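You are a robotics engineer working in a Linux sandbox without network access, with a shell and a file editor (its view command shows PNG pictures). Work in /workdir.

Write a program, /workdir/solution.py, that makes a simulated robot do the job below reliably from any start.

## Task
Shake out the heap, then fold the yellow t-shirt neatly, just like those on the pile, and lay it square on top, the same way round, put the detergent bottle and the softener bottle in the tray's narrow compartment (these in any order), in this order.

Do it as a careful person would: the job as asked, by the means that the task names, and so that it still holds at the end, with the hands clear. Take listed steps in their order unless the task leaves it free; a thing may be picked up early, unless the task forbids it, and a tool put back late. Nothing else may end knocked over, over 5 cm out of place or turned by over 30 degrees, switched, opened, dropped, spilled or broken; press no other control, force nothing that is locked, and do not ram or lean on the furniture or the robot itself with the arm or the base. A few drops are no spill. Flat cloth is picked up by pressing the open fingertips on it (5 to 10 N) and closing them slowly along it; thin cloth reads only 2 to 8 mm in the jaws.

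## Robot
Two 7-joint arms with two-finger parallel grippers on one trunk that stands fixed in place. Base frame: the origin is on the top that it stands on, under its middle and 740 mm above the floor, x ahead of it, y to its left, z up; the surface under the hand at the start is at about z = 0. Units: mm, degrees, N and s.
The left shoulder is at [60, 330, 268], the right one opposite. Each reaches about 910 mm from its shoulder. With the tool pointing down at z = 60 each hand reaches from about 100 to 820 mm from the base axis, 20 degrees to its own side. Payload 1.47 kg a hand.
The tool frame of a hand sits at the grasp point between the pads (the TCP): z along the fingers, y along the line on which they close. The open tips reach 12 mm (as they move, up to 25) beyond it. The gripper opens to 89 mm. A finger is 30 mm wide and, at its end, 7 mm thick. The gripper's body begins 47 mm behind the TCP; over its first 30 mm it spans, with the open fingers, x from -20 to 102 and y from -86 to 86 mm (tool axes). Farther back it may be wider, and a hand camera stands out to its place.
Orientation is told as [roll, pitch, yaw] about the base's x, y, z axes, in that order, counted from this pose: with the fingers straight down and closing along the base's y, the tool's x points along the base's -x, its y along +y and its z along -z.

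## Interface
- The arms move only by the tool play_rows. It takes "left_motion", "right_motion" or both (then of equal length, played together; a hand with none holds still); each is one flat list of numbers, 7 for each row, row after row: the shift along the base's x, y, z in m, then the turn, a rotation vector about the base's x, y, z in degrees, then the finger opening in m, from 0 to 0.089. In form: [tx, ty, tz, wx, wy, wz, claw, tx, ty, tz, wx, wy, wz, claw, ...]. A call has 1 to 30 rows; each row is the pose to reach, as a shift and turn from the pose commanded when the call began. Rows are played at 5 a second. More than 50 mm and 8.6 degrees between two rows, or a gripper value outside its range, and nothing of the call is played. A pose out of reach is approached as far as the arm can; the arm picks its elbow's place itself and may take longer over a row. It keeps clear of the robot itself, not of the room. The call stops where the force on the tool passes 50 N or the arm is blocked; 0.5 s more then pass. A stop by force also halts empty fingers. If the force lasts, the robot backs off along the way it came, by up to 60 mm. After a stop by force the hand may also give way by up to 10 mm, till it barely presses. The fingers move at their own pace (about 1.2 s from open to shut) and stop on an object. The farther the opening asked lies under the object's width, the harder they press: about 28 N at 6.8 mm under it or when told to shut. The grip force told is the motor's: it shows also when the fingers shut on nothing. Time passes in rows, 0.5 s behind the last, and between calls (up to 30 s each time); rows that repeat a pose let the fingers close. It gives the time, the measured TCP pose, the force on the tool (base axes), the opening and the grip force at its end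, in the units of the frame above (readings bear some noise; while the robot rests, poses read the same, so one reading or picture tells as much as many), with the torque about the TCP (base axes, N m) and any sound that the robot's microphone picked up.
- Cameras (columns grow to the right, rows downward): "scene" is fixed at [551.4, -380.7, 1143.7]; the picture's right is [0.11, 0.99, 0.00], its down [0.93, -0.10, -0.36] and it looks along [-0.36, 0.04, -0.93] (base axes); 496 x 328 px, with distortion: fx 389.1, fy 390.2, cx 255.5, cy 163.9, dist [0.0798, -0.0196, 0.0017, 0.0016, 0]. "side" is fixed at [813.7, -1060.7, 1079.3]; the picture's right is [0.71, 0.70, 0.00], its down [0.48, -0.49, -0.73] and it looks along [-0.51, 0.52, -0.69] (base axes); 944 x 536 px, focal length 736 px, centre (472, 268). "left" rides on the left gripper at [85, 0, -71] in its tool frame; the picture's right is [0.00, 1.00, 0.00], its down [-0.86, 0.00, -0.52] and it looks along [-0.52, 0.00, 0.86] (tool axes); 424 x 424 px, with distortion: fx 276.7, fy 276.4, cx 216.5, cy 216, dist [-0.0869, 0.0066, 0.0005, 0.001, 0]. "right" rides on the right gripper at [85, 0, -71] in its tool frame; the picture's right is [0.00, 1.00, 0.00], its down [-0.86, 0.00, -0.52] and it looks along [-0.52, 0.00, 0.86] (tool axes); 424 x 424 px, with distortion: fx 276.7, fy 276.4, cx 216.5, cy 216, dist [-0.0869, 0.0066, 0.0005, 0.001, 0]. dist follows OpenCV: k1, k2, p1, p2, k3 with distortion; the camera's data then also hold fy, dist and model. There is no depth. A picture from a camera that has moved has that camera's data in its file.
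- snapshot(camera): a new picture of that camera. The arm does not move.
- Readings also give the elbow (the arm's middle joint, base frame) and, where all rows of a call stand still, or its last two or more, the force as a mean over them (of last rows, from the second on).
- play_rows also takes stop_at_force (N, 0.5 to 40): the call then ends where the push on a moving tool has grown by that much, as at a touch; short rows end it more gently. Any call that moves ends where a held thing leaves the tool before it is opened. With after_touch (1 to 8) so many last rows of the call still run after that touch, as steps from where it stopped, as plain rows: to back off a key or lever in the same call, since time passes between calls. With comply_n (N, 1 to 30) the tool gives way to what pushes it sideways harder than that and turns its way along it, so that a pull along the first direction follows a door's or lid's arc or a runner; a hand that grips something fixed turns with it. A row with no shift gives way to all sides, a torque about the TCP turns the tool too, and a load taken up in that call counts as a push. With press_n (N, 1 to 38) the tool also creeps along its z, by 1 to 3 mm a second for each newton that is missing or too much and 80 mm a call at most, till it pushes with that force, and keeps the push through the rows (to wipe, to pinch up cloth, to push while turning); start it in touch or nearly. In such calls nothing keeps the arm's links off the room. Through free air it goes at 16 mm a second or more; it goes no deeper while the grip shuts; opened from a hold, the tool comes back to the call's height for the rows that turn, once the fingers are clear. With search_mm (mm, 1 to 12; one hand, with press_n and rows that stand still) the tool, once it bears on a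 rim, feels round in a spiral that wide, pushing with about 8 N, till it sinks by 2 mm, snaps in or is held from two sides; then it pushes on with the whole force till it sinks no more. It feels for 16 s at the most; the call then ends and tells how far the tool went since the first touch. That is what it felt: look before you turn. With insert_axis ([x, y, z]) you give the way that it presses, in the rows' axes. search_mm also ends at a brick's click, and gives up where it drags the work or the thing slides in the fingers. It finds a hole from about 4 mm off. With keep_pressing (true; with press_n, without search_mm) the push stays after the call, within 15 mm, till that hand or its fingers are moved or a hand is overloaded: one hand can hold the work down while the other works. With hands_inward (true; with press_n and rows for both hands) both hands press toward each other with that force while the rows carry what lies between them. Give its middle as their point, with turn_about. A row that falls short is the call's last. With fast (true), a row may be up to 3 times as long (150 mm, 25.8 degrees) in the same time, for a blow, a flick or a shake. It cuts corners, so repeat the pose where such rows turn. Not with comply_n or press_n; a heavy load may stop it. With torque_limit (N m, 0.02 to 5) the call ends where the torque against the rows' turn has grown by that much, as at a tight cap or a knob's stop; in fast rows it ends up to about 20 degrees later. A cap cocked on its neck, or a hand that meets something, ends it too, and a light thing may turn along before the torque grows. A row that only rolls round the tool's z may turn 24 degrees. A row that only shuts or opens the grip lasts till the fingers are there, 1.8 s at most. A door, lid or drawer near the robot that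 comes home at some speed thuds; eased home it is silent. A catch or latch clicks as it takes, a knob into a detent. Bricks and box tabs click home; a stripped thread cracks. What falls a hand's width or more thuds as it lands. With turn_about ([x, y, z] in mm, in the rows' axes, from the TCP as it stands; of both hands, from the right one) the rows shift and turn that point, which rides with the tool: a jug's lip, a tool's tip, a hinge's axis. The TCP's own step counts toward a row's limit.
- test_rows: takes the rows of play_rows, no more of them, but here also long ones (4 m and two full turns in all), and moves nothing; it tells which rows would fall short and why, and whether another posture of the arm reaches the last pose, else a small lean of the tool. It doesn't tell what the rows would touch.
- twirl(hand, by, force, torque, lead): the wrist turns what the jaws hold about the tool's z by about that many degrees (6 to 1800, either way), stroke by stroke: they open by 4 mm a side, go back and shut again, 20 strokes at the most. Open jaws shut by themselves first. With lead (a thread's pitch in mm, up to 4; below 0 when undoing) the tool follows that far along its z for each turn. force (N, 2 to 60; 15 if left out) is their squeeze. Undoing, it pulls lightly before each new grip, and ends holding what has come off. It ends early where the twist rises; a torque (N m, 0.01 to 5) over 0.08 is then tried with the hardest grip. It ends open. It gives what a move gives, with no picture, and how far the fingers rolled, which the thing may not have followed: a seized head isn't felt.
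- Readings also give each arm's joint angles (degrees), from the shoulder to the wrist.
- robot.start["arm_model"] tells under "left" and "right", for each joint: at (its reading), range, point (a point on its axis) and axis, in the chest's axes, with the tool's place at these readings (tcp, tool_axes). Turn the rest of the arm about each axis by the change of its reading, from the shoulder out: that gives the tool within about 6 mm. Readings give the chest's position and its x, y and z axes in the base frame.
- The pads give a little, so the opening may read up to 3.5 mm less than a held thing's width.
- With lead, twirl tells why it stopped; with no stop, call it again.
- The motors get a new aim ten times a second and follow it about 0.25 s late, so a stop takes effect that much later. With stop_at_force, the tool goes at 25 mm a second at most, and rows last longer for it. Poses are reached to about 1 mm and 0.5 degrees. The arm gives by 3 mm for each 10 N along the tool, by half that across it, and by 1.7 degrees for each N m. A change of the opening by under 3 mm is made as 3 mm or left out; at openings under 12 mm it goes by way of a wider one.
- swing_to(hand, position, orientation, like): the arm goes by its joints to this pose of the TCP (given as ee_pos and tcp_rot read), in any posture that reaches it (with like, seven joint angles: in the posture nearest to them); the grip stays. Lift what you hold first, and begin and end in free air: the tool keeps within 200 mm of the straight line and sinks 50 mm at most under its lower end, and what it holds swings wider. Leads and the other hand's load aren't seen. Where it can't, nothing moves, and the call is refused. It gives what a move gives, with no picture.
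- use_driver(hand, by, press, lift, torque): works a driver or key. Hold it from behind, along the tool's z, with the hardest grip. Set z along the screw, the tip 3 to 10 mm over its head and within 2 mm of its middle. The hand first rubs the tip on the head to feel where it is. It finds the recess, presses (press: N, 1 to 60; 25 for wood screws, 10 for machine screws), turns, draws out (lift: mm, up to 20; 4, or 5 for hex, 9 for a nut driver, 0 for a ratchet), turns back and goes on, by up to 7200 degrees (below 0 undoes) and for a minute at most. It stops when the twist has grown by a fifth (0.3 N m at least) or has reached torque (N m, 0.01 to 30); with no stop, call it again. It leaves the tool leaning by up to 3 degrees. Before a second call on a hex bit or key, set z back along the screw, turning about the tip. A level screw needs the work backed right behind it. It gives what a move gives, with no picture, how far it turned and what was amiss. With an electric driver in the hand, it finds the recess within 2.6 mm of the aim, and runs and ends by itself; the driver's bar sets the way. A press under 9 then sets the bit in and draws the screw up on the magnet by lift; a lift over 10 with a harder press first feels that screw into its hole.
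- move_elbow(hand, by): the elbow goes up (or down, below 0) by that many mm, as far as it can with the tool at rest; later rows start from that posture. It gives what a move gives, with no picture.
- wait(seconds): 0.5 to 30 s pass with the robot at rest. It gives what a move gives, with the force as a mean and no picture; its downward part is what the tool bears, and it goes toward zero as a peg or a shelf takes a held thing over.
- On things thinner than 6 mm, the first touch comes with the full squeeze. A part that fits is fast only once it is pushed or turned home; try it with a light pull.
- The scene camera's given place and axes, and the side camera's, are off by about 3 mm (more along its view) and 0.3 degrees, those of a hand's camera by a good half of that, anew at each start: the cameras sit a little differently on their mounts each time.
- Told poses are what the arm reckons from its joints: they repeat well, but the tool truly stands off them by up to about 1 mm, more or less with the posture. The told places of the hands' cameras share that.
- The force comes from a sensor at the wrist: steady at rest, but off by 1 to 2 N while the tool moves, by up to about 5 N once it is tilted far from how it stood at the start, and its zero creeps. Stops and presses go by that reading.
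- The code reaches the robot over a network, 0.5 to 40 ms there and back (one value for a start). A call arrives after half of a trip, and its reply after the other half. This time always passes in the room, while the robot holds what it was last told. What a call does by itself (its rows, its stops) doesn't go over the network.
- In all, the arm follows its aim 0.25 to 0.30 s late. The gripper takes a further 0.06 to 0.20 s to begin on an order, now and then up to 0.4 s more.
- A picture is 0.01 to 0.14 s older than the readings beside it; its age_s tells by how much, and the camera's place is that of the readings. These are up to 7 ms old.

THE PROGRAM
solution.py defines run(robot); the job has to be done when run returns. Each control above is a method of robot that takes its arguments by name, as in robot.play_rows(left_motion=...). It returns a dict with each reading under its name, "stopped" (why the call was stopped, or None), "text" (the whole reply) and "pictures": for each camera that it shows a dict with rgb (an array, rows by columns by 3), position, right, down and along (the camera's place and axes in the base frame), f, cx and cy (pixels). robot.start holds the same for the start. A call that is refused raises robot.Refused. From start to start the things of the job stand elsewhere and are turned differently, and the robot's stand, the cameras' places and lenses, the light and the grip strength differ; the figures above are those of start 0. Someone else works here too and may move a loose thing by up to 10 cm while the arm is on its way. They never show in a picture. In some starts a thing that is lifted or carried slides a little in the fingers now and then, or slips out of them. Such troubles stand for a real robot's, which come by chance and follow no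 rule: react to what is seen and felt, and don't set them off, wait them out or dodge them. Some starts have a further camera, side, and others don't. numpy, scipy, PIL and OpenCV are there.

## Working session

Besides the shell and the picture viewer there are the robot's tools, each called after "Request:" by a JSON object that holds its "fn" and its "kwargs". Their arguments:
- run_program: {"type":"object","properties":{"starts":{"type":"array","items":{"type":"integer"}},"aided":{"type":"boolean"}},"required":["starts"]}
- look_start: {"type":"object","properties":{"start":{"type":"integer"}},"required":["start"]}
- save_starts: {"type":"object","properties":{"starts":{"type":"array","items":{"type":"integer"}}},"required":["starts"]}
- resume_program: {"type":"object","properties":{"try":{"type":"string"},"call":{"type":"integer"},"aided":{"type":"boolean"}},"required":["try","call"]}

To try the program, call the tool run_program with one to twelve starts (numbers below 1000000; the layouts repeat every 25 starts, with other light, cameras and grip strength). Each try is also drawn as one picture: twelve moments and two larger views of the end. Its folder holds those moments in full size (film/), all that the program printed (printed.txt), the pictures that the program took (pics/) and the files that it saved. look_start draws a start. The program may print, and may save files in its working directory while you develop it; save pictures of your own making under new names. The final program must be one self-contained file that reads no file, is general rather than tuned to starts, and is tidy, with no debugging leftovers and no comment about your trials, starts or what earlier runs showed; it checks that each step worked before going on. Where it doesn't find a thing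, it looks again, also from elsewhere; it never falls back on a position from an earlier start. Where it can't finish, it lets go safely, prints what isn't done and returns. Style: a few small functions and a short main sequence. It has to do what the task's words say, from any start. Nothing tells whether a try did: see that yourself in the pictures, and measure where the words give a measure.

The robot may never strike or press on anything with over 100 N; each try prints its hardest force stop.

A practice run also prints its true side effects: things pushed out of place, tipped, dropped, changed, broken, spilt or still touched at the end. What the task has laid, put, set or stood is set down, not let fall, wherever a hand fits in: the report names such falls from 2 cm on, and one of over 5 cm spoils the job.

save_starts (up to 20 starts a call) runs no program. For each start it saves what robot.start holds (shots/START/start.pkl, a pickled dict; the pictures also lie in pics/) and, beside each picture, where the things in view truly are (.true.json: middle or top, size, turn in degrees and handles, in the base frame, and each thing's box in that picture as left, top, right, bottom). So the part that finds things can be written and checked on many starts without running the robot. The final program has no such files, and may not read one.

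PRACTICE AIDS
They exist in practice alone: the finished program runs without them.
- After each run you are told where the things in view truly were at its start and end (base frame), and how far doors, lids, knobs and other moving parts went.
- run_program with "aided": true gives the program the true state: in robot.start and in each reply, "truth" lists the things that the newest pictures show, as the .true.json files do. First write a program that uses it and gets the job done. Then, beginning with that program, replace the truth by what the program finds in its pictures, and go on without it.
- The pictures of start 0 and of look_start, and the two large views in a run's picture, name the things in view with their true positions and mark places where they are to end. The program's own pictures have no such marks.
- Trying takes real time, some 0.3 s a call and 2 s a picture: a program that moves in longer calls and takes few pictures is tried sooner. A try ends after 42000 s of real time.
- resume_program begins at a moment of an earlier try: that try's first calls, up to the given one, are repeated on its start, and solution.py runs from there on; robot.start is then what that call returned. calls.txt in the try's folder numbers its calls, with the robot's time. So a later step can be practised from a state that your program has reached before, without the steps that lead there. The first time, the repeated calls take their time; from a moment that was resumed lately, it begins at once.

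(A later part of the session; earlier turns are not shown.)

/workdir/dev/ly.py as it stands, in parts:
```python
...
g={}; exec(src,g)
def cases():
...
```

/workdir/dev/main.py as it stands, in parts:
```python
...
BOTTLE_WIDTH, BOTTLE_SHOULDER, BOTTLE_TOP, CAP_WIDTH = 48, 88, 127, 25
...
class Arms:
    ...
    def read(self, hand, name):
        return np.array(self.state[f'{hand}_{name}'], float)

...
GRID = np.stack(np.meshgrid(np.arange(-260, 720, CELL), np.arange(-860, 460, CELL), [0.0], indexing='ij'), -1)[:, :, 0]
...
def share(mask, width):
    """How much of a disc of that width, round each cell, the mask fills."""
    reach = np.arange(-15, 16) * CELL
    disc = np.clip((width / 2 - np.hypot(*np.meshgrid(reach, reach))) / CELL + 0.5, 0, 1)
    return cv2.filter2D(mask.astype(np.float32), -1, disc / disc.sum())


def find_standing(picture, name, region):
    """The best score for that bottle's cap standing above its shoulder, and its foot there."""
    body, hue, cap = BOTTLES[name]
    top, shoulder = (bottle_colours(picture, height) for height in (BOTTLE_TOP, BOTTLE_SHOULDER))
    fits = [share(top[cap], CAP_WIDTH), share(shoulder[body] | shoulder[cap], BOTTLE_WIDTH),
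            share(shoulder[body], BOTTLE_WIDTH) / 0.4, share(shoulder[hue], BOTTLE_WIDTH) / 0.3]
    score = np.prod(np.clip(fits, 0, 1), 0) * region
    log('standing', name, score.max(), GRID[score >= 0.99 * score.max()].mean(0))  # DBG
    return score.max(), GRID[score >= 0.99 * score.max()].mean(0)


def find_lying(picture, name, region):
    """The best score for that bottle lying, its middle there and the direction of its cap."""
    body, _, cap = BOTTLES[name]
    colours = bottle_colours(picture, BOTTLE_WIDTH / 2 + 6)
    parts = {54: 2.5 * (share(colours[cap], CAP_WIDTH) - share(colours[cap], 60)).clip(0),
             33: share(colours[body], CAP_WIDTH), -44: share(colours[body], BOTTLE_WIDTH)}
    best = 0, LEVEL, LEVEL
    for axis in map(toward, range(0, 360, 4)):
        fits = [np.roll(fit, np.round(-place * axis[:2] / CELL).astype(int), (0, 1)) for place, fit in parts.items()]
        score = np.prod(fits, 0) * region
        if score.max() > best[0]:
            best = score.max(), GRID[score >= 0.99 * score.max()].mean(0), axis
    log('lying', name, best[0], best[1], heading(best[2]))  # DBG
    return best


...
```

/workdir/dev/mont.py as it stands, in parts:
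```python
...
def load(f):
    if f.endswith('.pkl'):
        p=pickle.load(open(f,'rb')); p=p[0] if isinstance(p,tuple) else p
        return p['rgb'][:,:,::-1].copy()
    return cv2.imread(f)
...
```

View /workdir/dev/v.png

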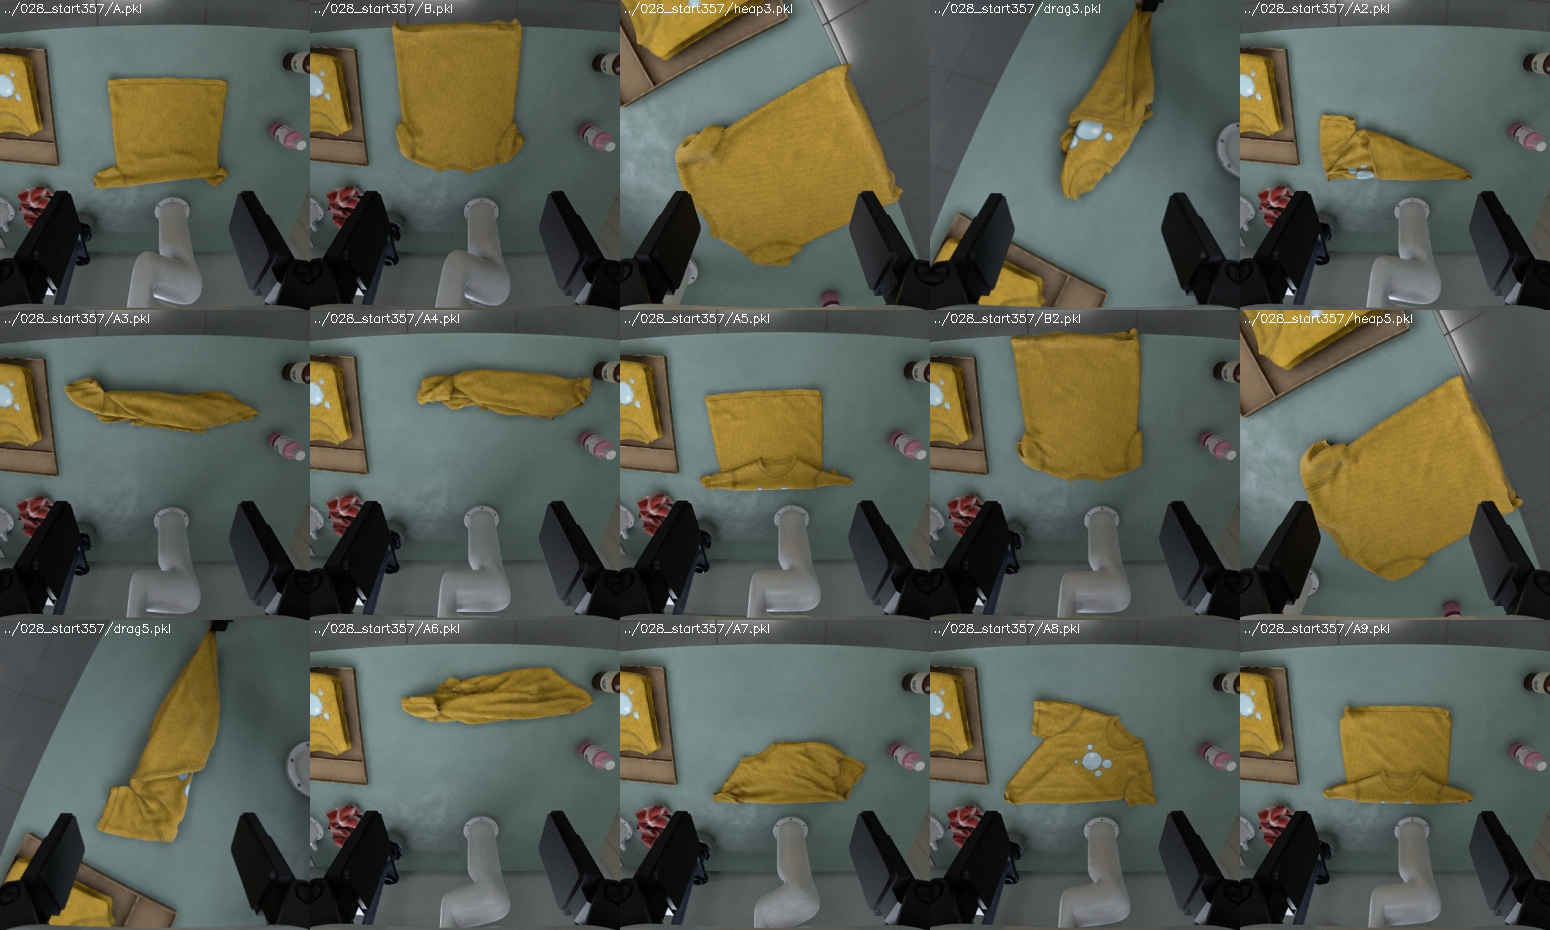

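```bash
cd /workdir/dev; cat > ly2.py <<'EOF'
from ly import *
import random
G=g; share=g['share']; GRID=g['GRID']; toward=g['toward']
def variant(p,name,region,close,sat,ret=False):
    body,_,cap=g['BOTTLES'][name]
    col=g['bottle_colours'](p,30); B=col[body]
    if close: B=cv2.morphologyEx(B.astype(np.uint8),cv2.MORPH_CLOSE,cv2.getStructuringElement(cv2.MORPH_ELLIPSE,(close,close)))
    parts={54:(share(col[cap],25)-share(col[cap],60))/sat[0],33:share(B,25)/sat[1],-44:share(B,48)/sat[2]}
    parts={k:v.clip(0,1) for k,v in parts.items()}
    best=0,np.zeros(3),np.zeros(3)
    for axis in map(toward,range(0,360,4)):
        fits=[np.roll(f,np.round(-pl*axis[:2]/2).astype(int),(0,1)) for pl,f in parts.items()]
        sc=np.prod(fits,0)*region
        if sc.max()>best[0]: best=sc.max(),GRID[sc>=0.99*sc.max()].mean(0),axis
    return best
pos=[];seen=set()
for f,name,c,th in cases():
    p,_=pickle.load(open(f,'rb')); uv=g['project'](p,c[None])[0]
    key=(f.split('/')[-2],name,tuple((c//10).tolist()),tuple((np.array(p['position'])//50).tolist()))
    if (40<uv[0]<384 and 20<uv[1]<300) and key not in seen and c[0]>145: seen.add(key); pos.append((f,name,c,th,p))
print(pos[0][3])
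for V in [(0,(.4,1,1)),(9,(.6,.8,.9)),(9,(.7,.7,1)),(0,(.6,.5,.8))]:
    print(V)
    for f,name,c,th,p in pos:
        s,m,a=variant(p,name,np.linalg.norm(GRID-c*[1,1,0],axis=-1)<100,*V)
        d=m-c*[1,1,0]; ang=(g['heading'](a)-th['yaw']+45)%90-45
        print('%s%.2f/%+.0f,%+.0f,%+.0f'%('*' if 'over' in f else '',s,d@a,d@g['leftward'](a),ang),end='  ')
    print()
EOF
python3 ly2.py
```

```text
{'name': 'detergent bottle', 'centre': [394.0, -449.0, 24.0], 'size': [48.0, 48.0, 127.0], 'yaw': -1.0, 'tilt': 90, 'foot_top_z': [-4.0, 52.0]}
(0, (0.4, 1, 1))
0.39/+3,-4,-1  0.63/-0,-6,-5  *0.52/+0,-3,-1  0.47/-2,+8,+3  0.35/+5,-10,+5  *0.73/+1,+5,+3  *0.71/+2,+5,+0  *0.47/+5,-5,-3  0.93/-2,+0,-3  0.74/+3,+3,+1  *0.87/+1,-1,-3  0.29/+3,-8,+4  *0.47/+0,-3,-4  0.33/+4,-3,+0  0.36/+0,-11,-4  *0.40/+1,-0,+4  0.48/+5,+6,+2  *0.32/+5,+3,-2  0.77/+1,+5,+1  *0.81/-0,+3,+1  0.35/+1,-8,-4  0.13/+7,-6,-4  
(9, (0.6, 0.8, 0.9))
0.69/+4,-2,-1  0.85/-2,-4,-1  *0.86/+1,-2,-1  0.80/-2,+5,-1  0.57/+5,-10,+5  *0.96/+1,+4,-1  *0.97/+0,+5,+0  *0.81/+4,-4,+1  1.00/+1,+4,-3  0.93/+2,+6,-3  *1.00/+2,+3,-3  0.48/+2,-9,+4  *0.82/+1,-3,+0  0.70/+4,-3,+0  0.80/+1,-10,+0  *0.82/+1,-0,+0  0.69/+5,+6,+2  *0.71/+4,+4,+2  0.84/-3,+8,-3  *1.00/-1,+3,-3  0.79/+1,-3,-4  0.26/+7,-6,+0  
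(9, (0.7, 0.7, 1))
0.71/+3,-2,-1  0.76/-1,-4,-1  *0.82/+0,-2,-1  0.72/-1,+5,-1  0.58/+5,-10,+5  *0.86/+2,+4,-1  *0.86/+2,+4,+0  *0.74/+3,-3,+1  1.00/+1,+2,+1  0.91/+1,+2,+1  *0.96/+2,+0,+1  0.47/-0,-10,+8  *0.75/+0,-2,+0  0.71/+1,-3,+0  0.79/-0,-7,+4  *0.82/+1,-1,+0  0.69/+4,+4,+2  *0.66/+3,+3,-2  0.70/-1,+4,+1  *0.86/-0,+2,+1  0.70/-0,-5,+0  0.23/+6,-4,+0  
(0, (0.6, 0.5, 0.8))
0.89/+2,-4,-1  0.88/-2,-4,-1  *0.94/-2,-3,-1  0.67/-2,+4,-1  0.68/+5,-9,+5  *1.00/+0,+6,-5  *1.00/+2,+5,-4  *0.70/+2,-3,+1  1.00/+0,+5,-3  1.00/-0,+8,-7  *1.00/+0,+4,-7  0.55/+1,-6,+4  *0.77/-1,-2,+0  0.65/+3,-4,+0  0.66/+0,-9,+0  *0.73/+1,-2,+0  1.00/+4,+5,-2  *0.60/+2,+3,-2  0.84/-3,+8,-3  *1.00/-1,+4,-3  0.56/-0,-2,-4  0.28/+7,-6,+0  
```

```bash
cd /workdir/dev; python3 - <<'EOF'
s=open('main.py').read()
def rep(a,b):
    global s
    assert s.count(a)==1,(a,s.count(a)); s=s.replace(a,b)
rep("""    parts = {54: 2.5 * (share(colours[cap], CAP_WIDTH) - share(colours[cap], 60)).clip(0),
             33: share(colours[body], CAP_WIDTH), -44: share(colours[body], BOTTLE_WIDTH)}
""","""    solid = share(share(colours[body], 18) > 0.01, 18) > 0.99    # closes the gaps that highlights leave
    parts = {54: (share(colours[cap], CAP_WIDTH) - share(colours[cap], 60)) / 0.7,
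             33: share(solid, CAP_WIDTH) / 0.7, -44: share(solid, BOTTLE_WIDTH)}
""")
rep("score = np.prod(fits, 0) * region\n        if score.max() > best[0]:","score = np.prod(np.clip(fits, 0, 1), 0) * region\n        if score.max() > best[0]:")
open('main.py','w').write(s)
EOF
grep -n -A18 "^def find_lying" main.py; python3 ly.py
cat > ly3.py <<'EOF'
from ly import *
import collections
res=collections.defaultdict(list)
fs=sorted(glob.glob('/workdir/runs/02[378]_start*/bottles*.pkl')+glob.glob('/workdir/runs/02[378]_start*/over*.pkl'))
fs=[f for f in fs if '360/' not in f]
rng=np.random.default_rng(0)
for f in [f for f in fs if 'over' in f or rng.random()<0.4]:
    p,tr=pickle.load(open(f,'rb'))
    for th in tr or []:
        if 'bottle' not in th['name']: continue
        lying=th['centre'][2]<40; c=np.array(th['centre'])*[1,1,0]
        if lying: s,m=g['find_standing'](p,th['name'],g['TABLE']); res['false standing '+th['name']].append((round(float(s),2),f[18:]))
        else:
            s,m,a=g['find_lying'](p,th['name'],g['TABLE'])
            res['false lying %s %s %s'%(th['name'],'over' if 'over' in f else 'oblique','self' if np.linalg.norm(m-c)<130 else 'other')].append((round(float(s),2),f[18:],m[:2].round().tolist()))
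for k,v in sorted(res.items()):
    v.sort(reverse=True); print(k,len(v),'p50 %.2f'%v[len(v)//2][0],v[:4])
EOF
timeout 560 python3 ly3.py
```

```text
466:def find_lying(picture, name, region):
467-    """The best score for that bottle lying, its middle there and the direction of its cap."""
468-    body, _, cap = BOTTLES[name]
469-    colours = bottle_colours(picture, BOTTLE_WIDTH / 2 + 6)
470-    solid = share(share(colours[body], 18) > 0.01, 18) > 0.99    # closes the gaps that highlights leave
471-    parts = {54: (share(colours[cap], CAP_WIDTH) - share(colours[cap], 60)) / 0.7,
472-             33: share(solid, CAP_WIDTH) / 0.7, -44: share(solid, BOTTLE_WIDTH)}
473-    best = 0, LEVEL, LEVEL
474-    for axis in map(toward, range(0, 360, 4)):
475-        fits = [np.roll(fit, np.round(-place * axis[:2] / CELL).astype(int), (0, 1)) for place, fit in parts.items()]
476-        score = np.prod(np.clip(fits, 0, 1), 0) * region
477-        if score.max() > best[0]:
478-            best = score.max(), GRID[score >= 0.99 * score.max()].mean(0), axis
479-    log('lying', name, best[0], best[1], heading(best[2]))  # DBG
480-    return best
481-
482-
483-# ---------------------------------------------------------------- handling cloth
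484-
023_start140/bottles16.pkl dete [ 394. -449.] score 0.72 err 4 88
023_start140/bottles18.pkl dete [ 394. -449.] score 0.77 err 4 88
023_start140/over4.pkl dete [ 394. -449.] score 0.85 err 2 88
023_start146/bottles12.pkl dete [ 369. -132.] score 0.71 err 5 -24
023_start146/bottles18.pkl dete [ 380. -180.] score 0.57 err 11 88
023_start146/over2.pkl dete [ 369. -132.] score 0.86 err 4 -24
023_start146/over4.pkl dete [ 367. -131.] score 0.86 err 4 -16
023_start146/over6.pkl dete [ 380. -180.] score 0.73 err 4 84
023_start147/bottles10.pkl soft [ 400. -443.] score 1.00 err 2 -92
023_start147/bottles12.pkl soft [ 400. -443.] score 0.91 err 2 -92
023_start147/over.pkl soft [ 400. -443.] score 0.96 err 2 -92
024_start150/bottles9.pkl dete [ 433. -240.] score 0.47 err 10 96
024_start150/over3.pkl dete [ 433. -240.] score 0.76 err 2 88
027_start326/bottles7.pkl dete [ 319. -585.] score 0.74 err 3 144
027_start326/bottles9.pkl dete [ 319. -585.] score 0.78 err 7 148
027_start326/over.pkl dete [ 319. -585.] score 0.83 err 1 144
028_start354/bottles4.pkl dete [ 586. -713.] score 0.70 err 6 -56
028_start354/over2.pkl dete [ 586. -713.] score 0.67 err 4 -60
028_start356/bottles7.pkl soft [ 306. -737.] score 0.70 err 4 -76
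028_start356/over.pkl soft [ 306. -737.] score 0.86 err 2 -76
028_start360/bottles12.pkl dete [90. 78.] score 0.00 err 100 64
028_start360/bottles5.pkl dete [ 288. -131.] score 0.69 err 5 128
028_start360/bottles6.pkl dete [ 288. -131.] score 0.21 err 8 128Traceback (most recent call last):
  File "/workdir/dev/ly3.py", line 14, in <module>
    s,m,a=g['find_lying'](p,th['name'],g['TABLE'])
          ~~~~~~~~~~~~~~~^^^^^^^^^^^^^^^^^^^^^^^^^
  File "<string>", line 459, in find_lying
KeyError: 'trial toilet cleaner bottle'
```

```bash
cd /workdir/dev; sed -i "s/if 'bottle' not in th\['name'\]: continue/if th['name'] not in g['BOTTLES']: continue/" ly3.py; timeout 560 python3 ly3.py
```

```text
false lying detergent bottle oblique other 53 p50 0.02 [(0.3, 'start140/bottles12.pkl', [230.0, 200.0]), (0.27, 'start140/bottles21.pkl', [228.0, 204.0]), (0.19, 'start147/bottles21.pkl', [236.0, 173.0]), (0.1, 'start358/bottles6.pkl', [514.0, 22.0])]
false lying detergent bottle oblique self 61 p50 0.13 [(0.6, 'start356/bottles5.pkl', [197.0, 241.0]), (0.56, 'start142/bottles11.pkl', [195.0, 189.0]), (0.42, 'start328/bottles5.pkl', [312.0, 187.0]), (0.39, 'start350/bottles6.pkl', [168.0, 152.0])]
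false lying detergent bottle over other 26 p50 0.06 [(0.37, 'start358/over_side.pkl', [394.0, 14.0]), (0.34, 'start358/over_side2.pkl', [394.0, 14.0]), (0.29, 'start334/over_side.pkl', [512.0, 86.0]), (0.17, 'start140/over.pkl', [218.0, 228.0])]
false lying detergent bottle over self 22 p50 0.19 [(0.4, 'start140/over8.pkl', [306.0, -126.0]), (0.36, 'start351/over_side.pkl', [374.0, -676.0]), (0.28, 'start330/over_side.pkl', [505.0, -649.0]), (0.25, 'start361/over_side.pkl', [397.0, -655.0])]
false lying softener bottle oblique other 46 p50 0.00 [(0.49, 'start355/bottles6.pkl', [146.0, 130.0]), (0.44, 'start354/bottles9.pkl', [146.0, 128.0]), (0.4, 'start354/bottles3.pkl', [148.0, 128.0]), (0.37, 'start330/bottles21.pkl', [146.0, 130.0])]
false lying softener bottle oblique self 74 p50 0.15 [(0.54, 'start326/bottles3.pkl', [260.0, -624.0]), (0.46, 'start333/bottles6.pkl', [379.0, -662.0]), (0.44, 'start146/bottles9.pkl', [311.0, -664.0]), (0.43, 'start352/bottles3.pkl', [300.0, -678.0])]
false lying softener bottle over other 14 p50 0.00 [(0.49, 'start355/over_side2.pkl', [147.0, 124.0]), (0.19, 'start141/over.pkl', [146.0, 154.0]), (0.17, 'start329/over_side.pkl', [149.0, 146.0]), (0.02, 'start330/over.pkl', [306.0, -54.0])]
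false lying softener bottle over self 43 p50 0.11 [(0.49, 'start332/over_side.pkl', [357.0, -638.0]), (0.47, 'start330/over_side.pkl', [358.0, -644.0]), (0.46, 'start358/over_side.pkl', [360.0, -648.0]), (0.45, 'start355/over_side.pkl', [361.0, -637.0])]
false standing detergent bottle 19 p50 0.05 [(0.63, 'start146/bottles9.pkl'), (0.63, 'start146/bottles15.pkl'), (0.54, 'start146/over5.pkl'), (0.12, 'start326/over.pkl')]
false standing softener bottle 4 p50 0.64 [(0.99, 'start147/bottles12.pkl'), (0.95, 'start147/bottles9.pkl'), (0.64, 'start147/over.pkl'), (0.52, 'start356/over.pkl')]
```

```bash
cd /workdir; ls -la . dev | head -150; wc -l dev/main.py solution.py; cat dev/build.py
```

```text
.:
total 72
drwxr-xr-x   8 agent agent  4096 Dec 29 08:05 .
drwxr-xr-x  22 root  root   4096 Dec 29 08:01 ..
drwxr-xr-x   2 agent agent  4096 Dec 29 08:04 __pycache__
drwxr-xr-x   2 agent agent  4096 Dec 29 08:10 dev
drwxr-xr-x   2 agent agent  4096 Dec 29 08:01 pics
drwxr-xr-x 199 agent agent  4096 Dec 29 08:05 runs
drwxr-xr-x 107 agent agent  4096 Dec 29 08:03 shots
-rw-r--r--   1 agent agent 38945 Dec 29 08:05 solution.py
drwxr-xr-x   3 agent agent  4096 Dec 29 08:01 start0

dev:
total 9224
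drwxr-xr-x 2 agent agent    4096 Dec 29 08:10 .
drwxr-xr-x 8 agent agent    4096 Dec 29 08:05 ..
-rw-r--r-- 1 agent agent    1240 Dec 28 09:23 aview.py
-rw-r--r-- 1 agent agent    1338 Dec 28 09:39 bc.py
-rw-r--r-- 1 agent agent     865 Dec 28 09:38 bm.py
-rw-r--r-- 1 agent agent    2393 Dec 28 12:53 bs.py
-rw-r--r-- 1 agent agent     620 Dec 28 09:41 build.py
-rw-r--r-- 1 agent agent    1116 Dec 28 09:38 bv.py
-rw-r--r-- 1 agent agent    1872 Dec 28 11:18 bw.py
-rw-r--r-- 1 agent agent    2022 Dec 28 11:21 bw2.py
-rw-r--r-- 1 agent agent    1210 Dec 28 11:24 bw3.py
-rw-r--r-- 1 agent agent    1806 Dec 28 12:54 bw4.py
-rw-r--r-- 1 agent agent    1920 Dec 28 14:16 bw5.py
-rw-r--r-- 1 agent agent    1224 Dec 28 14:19 bw6.py
-rw-r--r-- 1 agent agent    1813 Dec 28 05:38 cam.py
-rw-r--r-- 1 agent agent     985 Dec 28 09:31 col.py
-rw-r--r-- 1 agent agent    1835 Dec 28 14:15 cs.py
-rw-r--r-- 1 agent agent     839 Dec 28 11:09 cv.py
-rw-r--r-- 1 agent agent    1111 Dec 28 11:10 cv2_.py
-rw-r--r-- 1 agent agent    2017 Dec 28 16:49 dbg.py
-rw-r--r-- 1 agent agent    1001 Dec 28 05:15 e1.py
-rw-r--r-- 1 agent agent    1621 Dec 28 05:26 e2.py
-rw-r--r-- 1 agent agent    3150 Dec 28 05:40 e3.py
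-rw-r--r-- 1 agent agent    4822 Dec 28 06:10 e4.py
-rw-r--r-- 1 agent agent   12266 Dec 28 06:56 e5.py
-rw-r--r-- 1 agent agent   14386 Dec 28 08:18 e6.py
-rw-r--r-- 1 agent agent    2777 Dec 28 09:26 e7.py
-rw-r--r-- 1 agent agent    1564 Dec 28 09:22 endv.py
-rw-r--r-- 1 agent agent    1924 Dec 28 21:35 endv2.py
-rw-r--r-- 1 agent agent    1161 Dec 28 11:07 ev.py
-rw-r--r-- 1 agent agent    3105 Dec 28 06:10 fake.py
-rw-r--r-- 1 agent agent    5508 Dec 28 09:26 fake2.py
-rw-r--r-- 1 agent agent    4837 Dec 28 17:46 fake3.py
-rw-r--r-- 1 agent agent     576 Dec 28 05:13 heap.py
-rw-r--r-- 1 agent agent     969 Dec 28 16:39 hs.py
-rw-r--r-- 1 agent agent    1064 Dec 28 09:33 hv.py
-rw-r--r-- 1 agent agent    2449 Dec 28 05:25 kin.py
-rw-r--r-- 1 agent agent    4398 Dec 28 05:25 lib0.py
-rw-r--r-- 1 agent agent    7148 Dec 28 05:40 lib1.py
-rw-r--r-- 1 agent agent    7447 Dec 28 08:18 lib2.py
-rw-r--r-- 1 agent agent    1063 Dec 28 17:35 lw.py
-rw-r--r-- 1 agent agent    1966 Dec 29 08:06 ly.py
-rw-r--r-- 1 agent agent    1527 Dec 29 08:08 ly2.py
-rw-r--r-- 1 agent agent    1005 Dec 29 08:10 ly3.py
-rw-r--r-- 1 agent agent   41160 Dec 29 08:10 main.py
-rw-r--r-- 1 agent agent   34876 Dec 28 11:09 main_011.py
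-rw-r--r-- 1 agent agent   36987 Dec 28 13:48 main_013.py
-rw-r--r-- 1 agent agent   37885 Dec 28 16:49 main_020.py
-rw-r--r-- 1 agent agent   40188 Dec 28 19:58 main_025.py
-rw-r--r-- 1 agent agent   40636 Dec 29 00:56 main_026.py
-rw-r--r-- 1 agent agent    2473 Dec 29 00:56 mishaps.py
-rw-r--r-- 1 agent agent    1332 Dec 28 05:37 mont.py
-rw-r--r-- 1 agent agent      44 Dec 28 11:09 only_bottles.py
-rw-r--r-- 1 agent agent     966 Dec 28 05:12 ov.py
-rw-r--r-- 1 agent agent 2165425 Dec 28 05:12 ov0.png
-rw-r--r-- 1 agent agent 2094936 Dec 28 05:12 ov1.png
-rw-r--r-- 1 agent agent 1613414 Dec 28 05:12 ov2.png
-rw-r--r-- 1 agent agent    1183 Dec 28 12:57 pat.py
-rw-r--r-- 1 agent agent    1362 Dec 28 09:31 pv.py
-rw-r--r-- 1 agent agent     791 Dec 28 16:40 rel1.py
-rw-r--r-- 1 agent agent   38945 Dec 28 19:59 rel_026.py
-rw-r--r-- 1 agent agent    1859 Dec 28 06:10 see1.py
-rw-r--r-- 1 agent agent    3461 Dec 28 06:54 see2.py
-rw-r--r-- 1 agent agent     725 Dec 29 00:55 spans.py
-rw-r--r-- 1 agent agent     601 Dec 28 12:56 sv.py
-rw-r--r-- 1 agent agent    1169 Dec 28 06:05 top.py
-rw-r--r-- 1 agent agent    1112 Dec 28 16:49 topple.py
-rw-r--r-- 1 agent agent  728392 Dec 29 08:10 v.png
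-rw-r--r-- 1 agent agent 2271617 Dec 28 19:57 v1.png
  881 dev/main.py
  843 solution.py
 1724 total
import sys,re
s=open('/workdir/dev/main.py').read()
if sys.argv[1]=='dev':
    s=s+'\n\n'+open('/workdir/dev/dbg.py').read()+''.join('\n'+open('/workdir/dev/'+f).read() for f in sys.argv[2:])
else:
    s=''.join(l.replace('#REL ','') for l in s.splitlines(True) if '# DBG' not in l)
    s=re.sub(r"picture\(('left'|'right'|hand|camera), ('\w+'|name)\)",r"picture(\1)",s)
    s=s.replace(", name=None)",")").replace("survey(arms, name='","survey(arms, ~'")
    s=re.sub(r"survey\(arms, ~'\w+'\)","survey(arms)",s); s=re.sub(r"survey\(arms, (\w+), '\w+'\)",r"survey(arms, \1)",s)
open('/workdir/solution.py','w').write(s)
```

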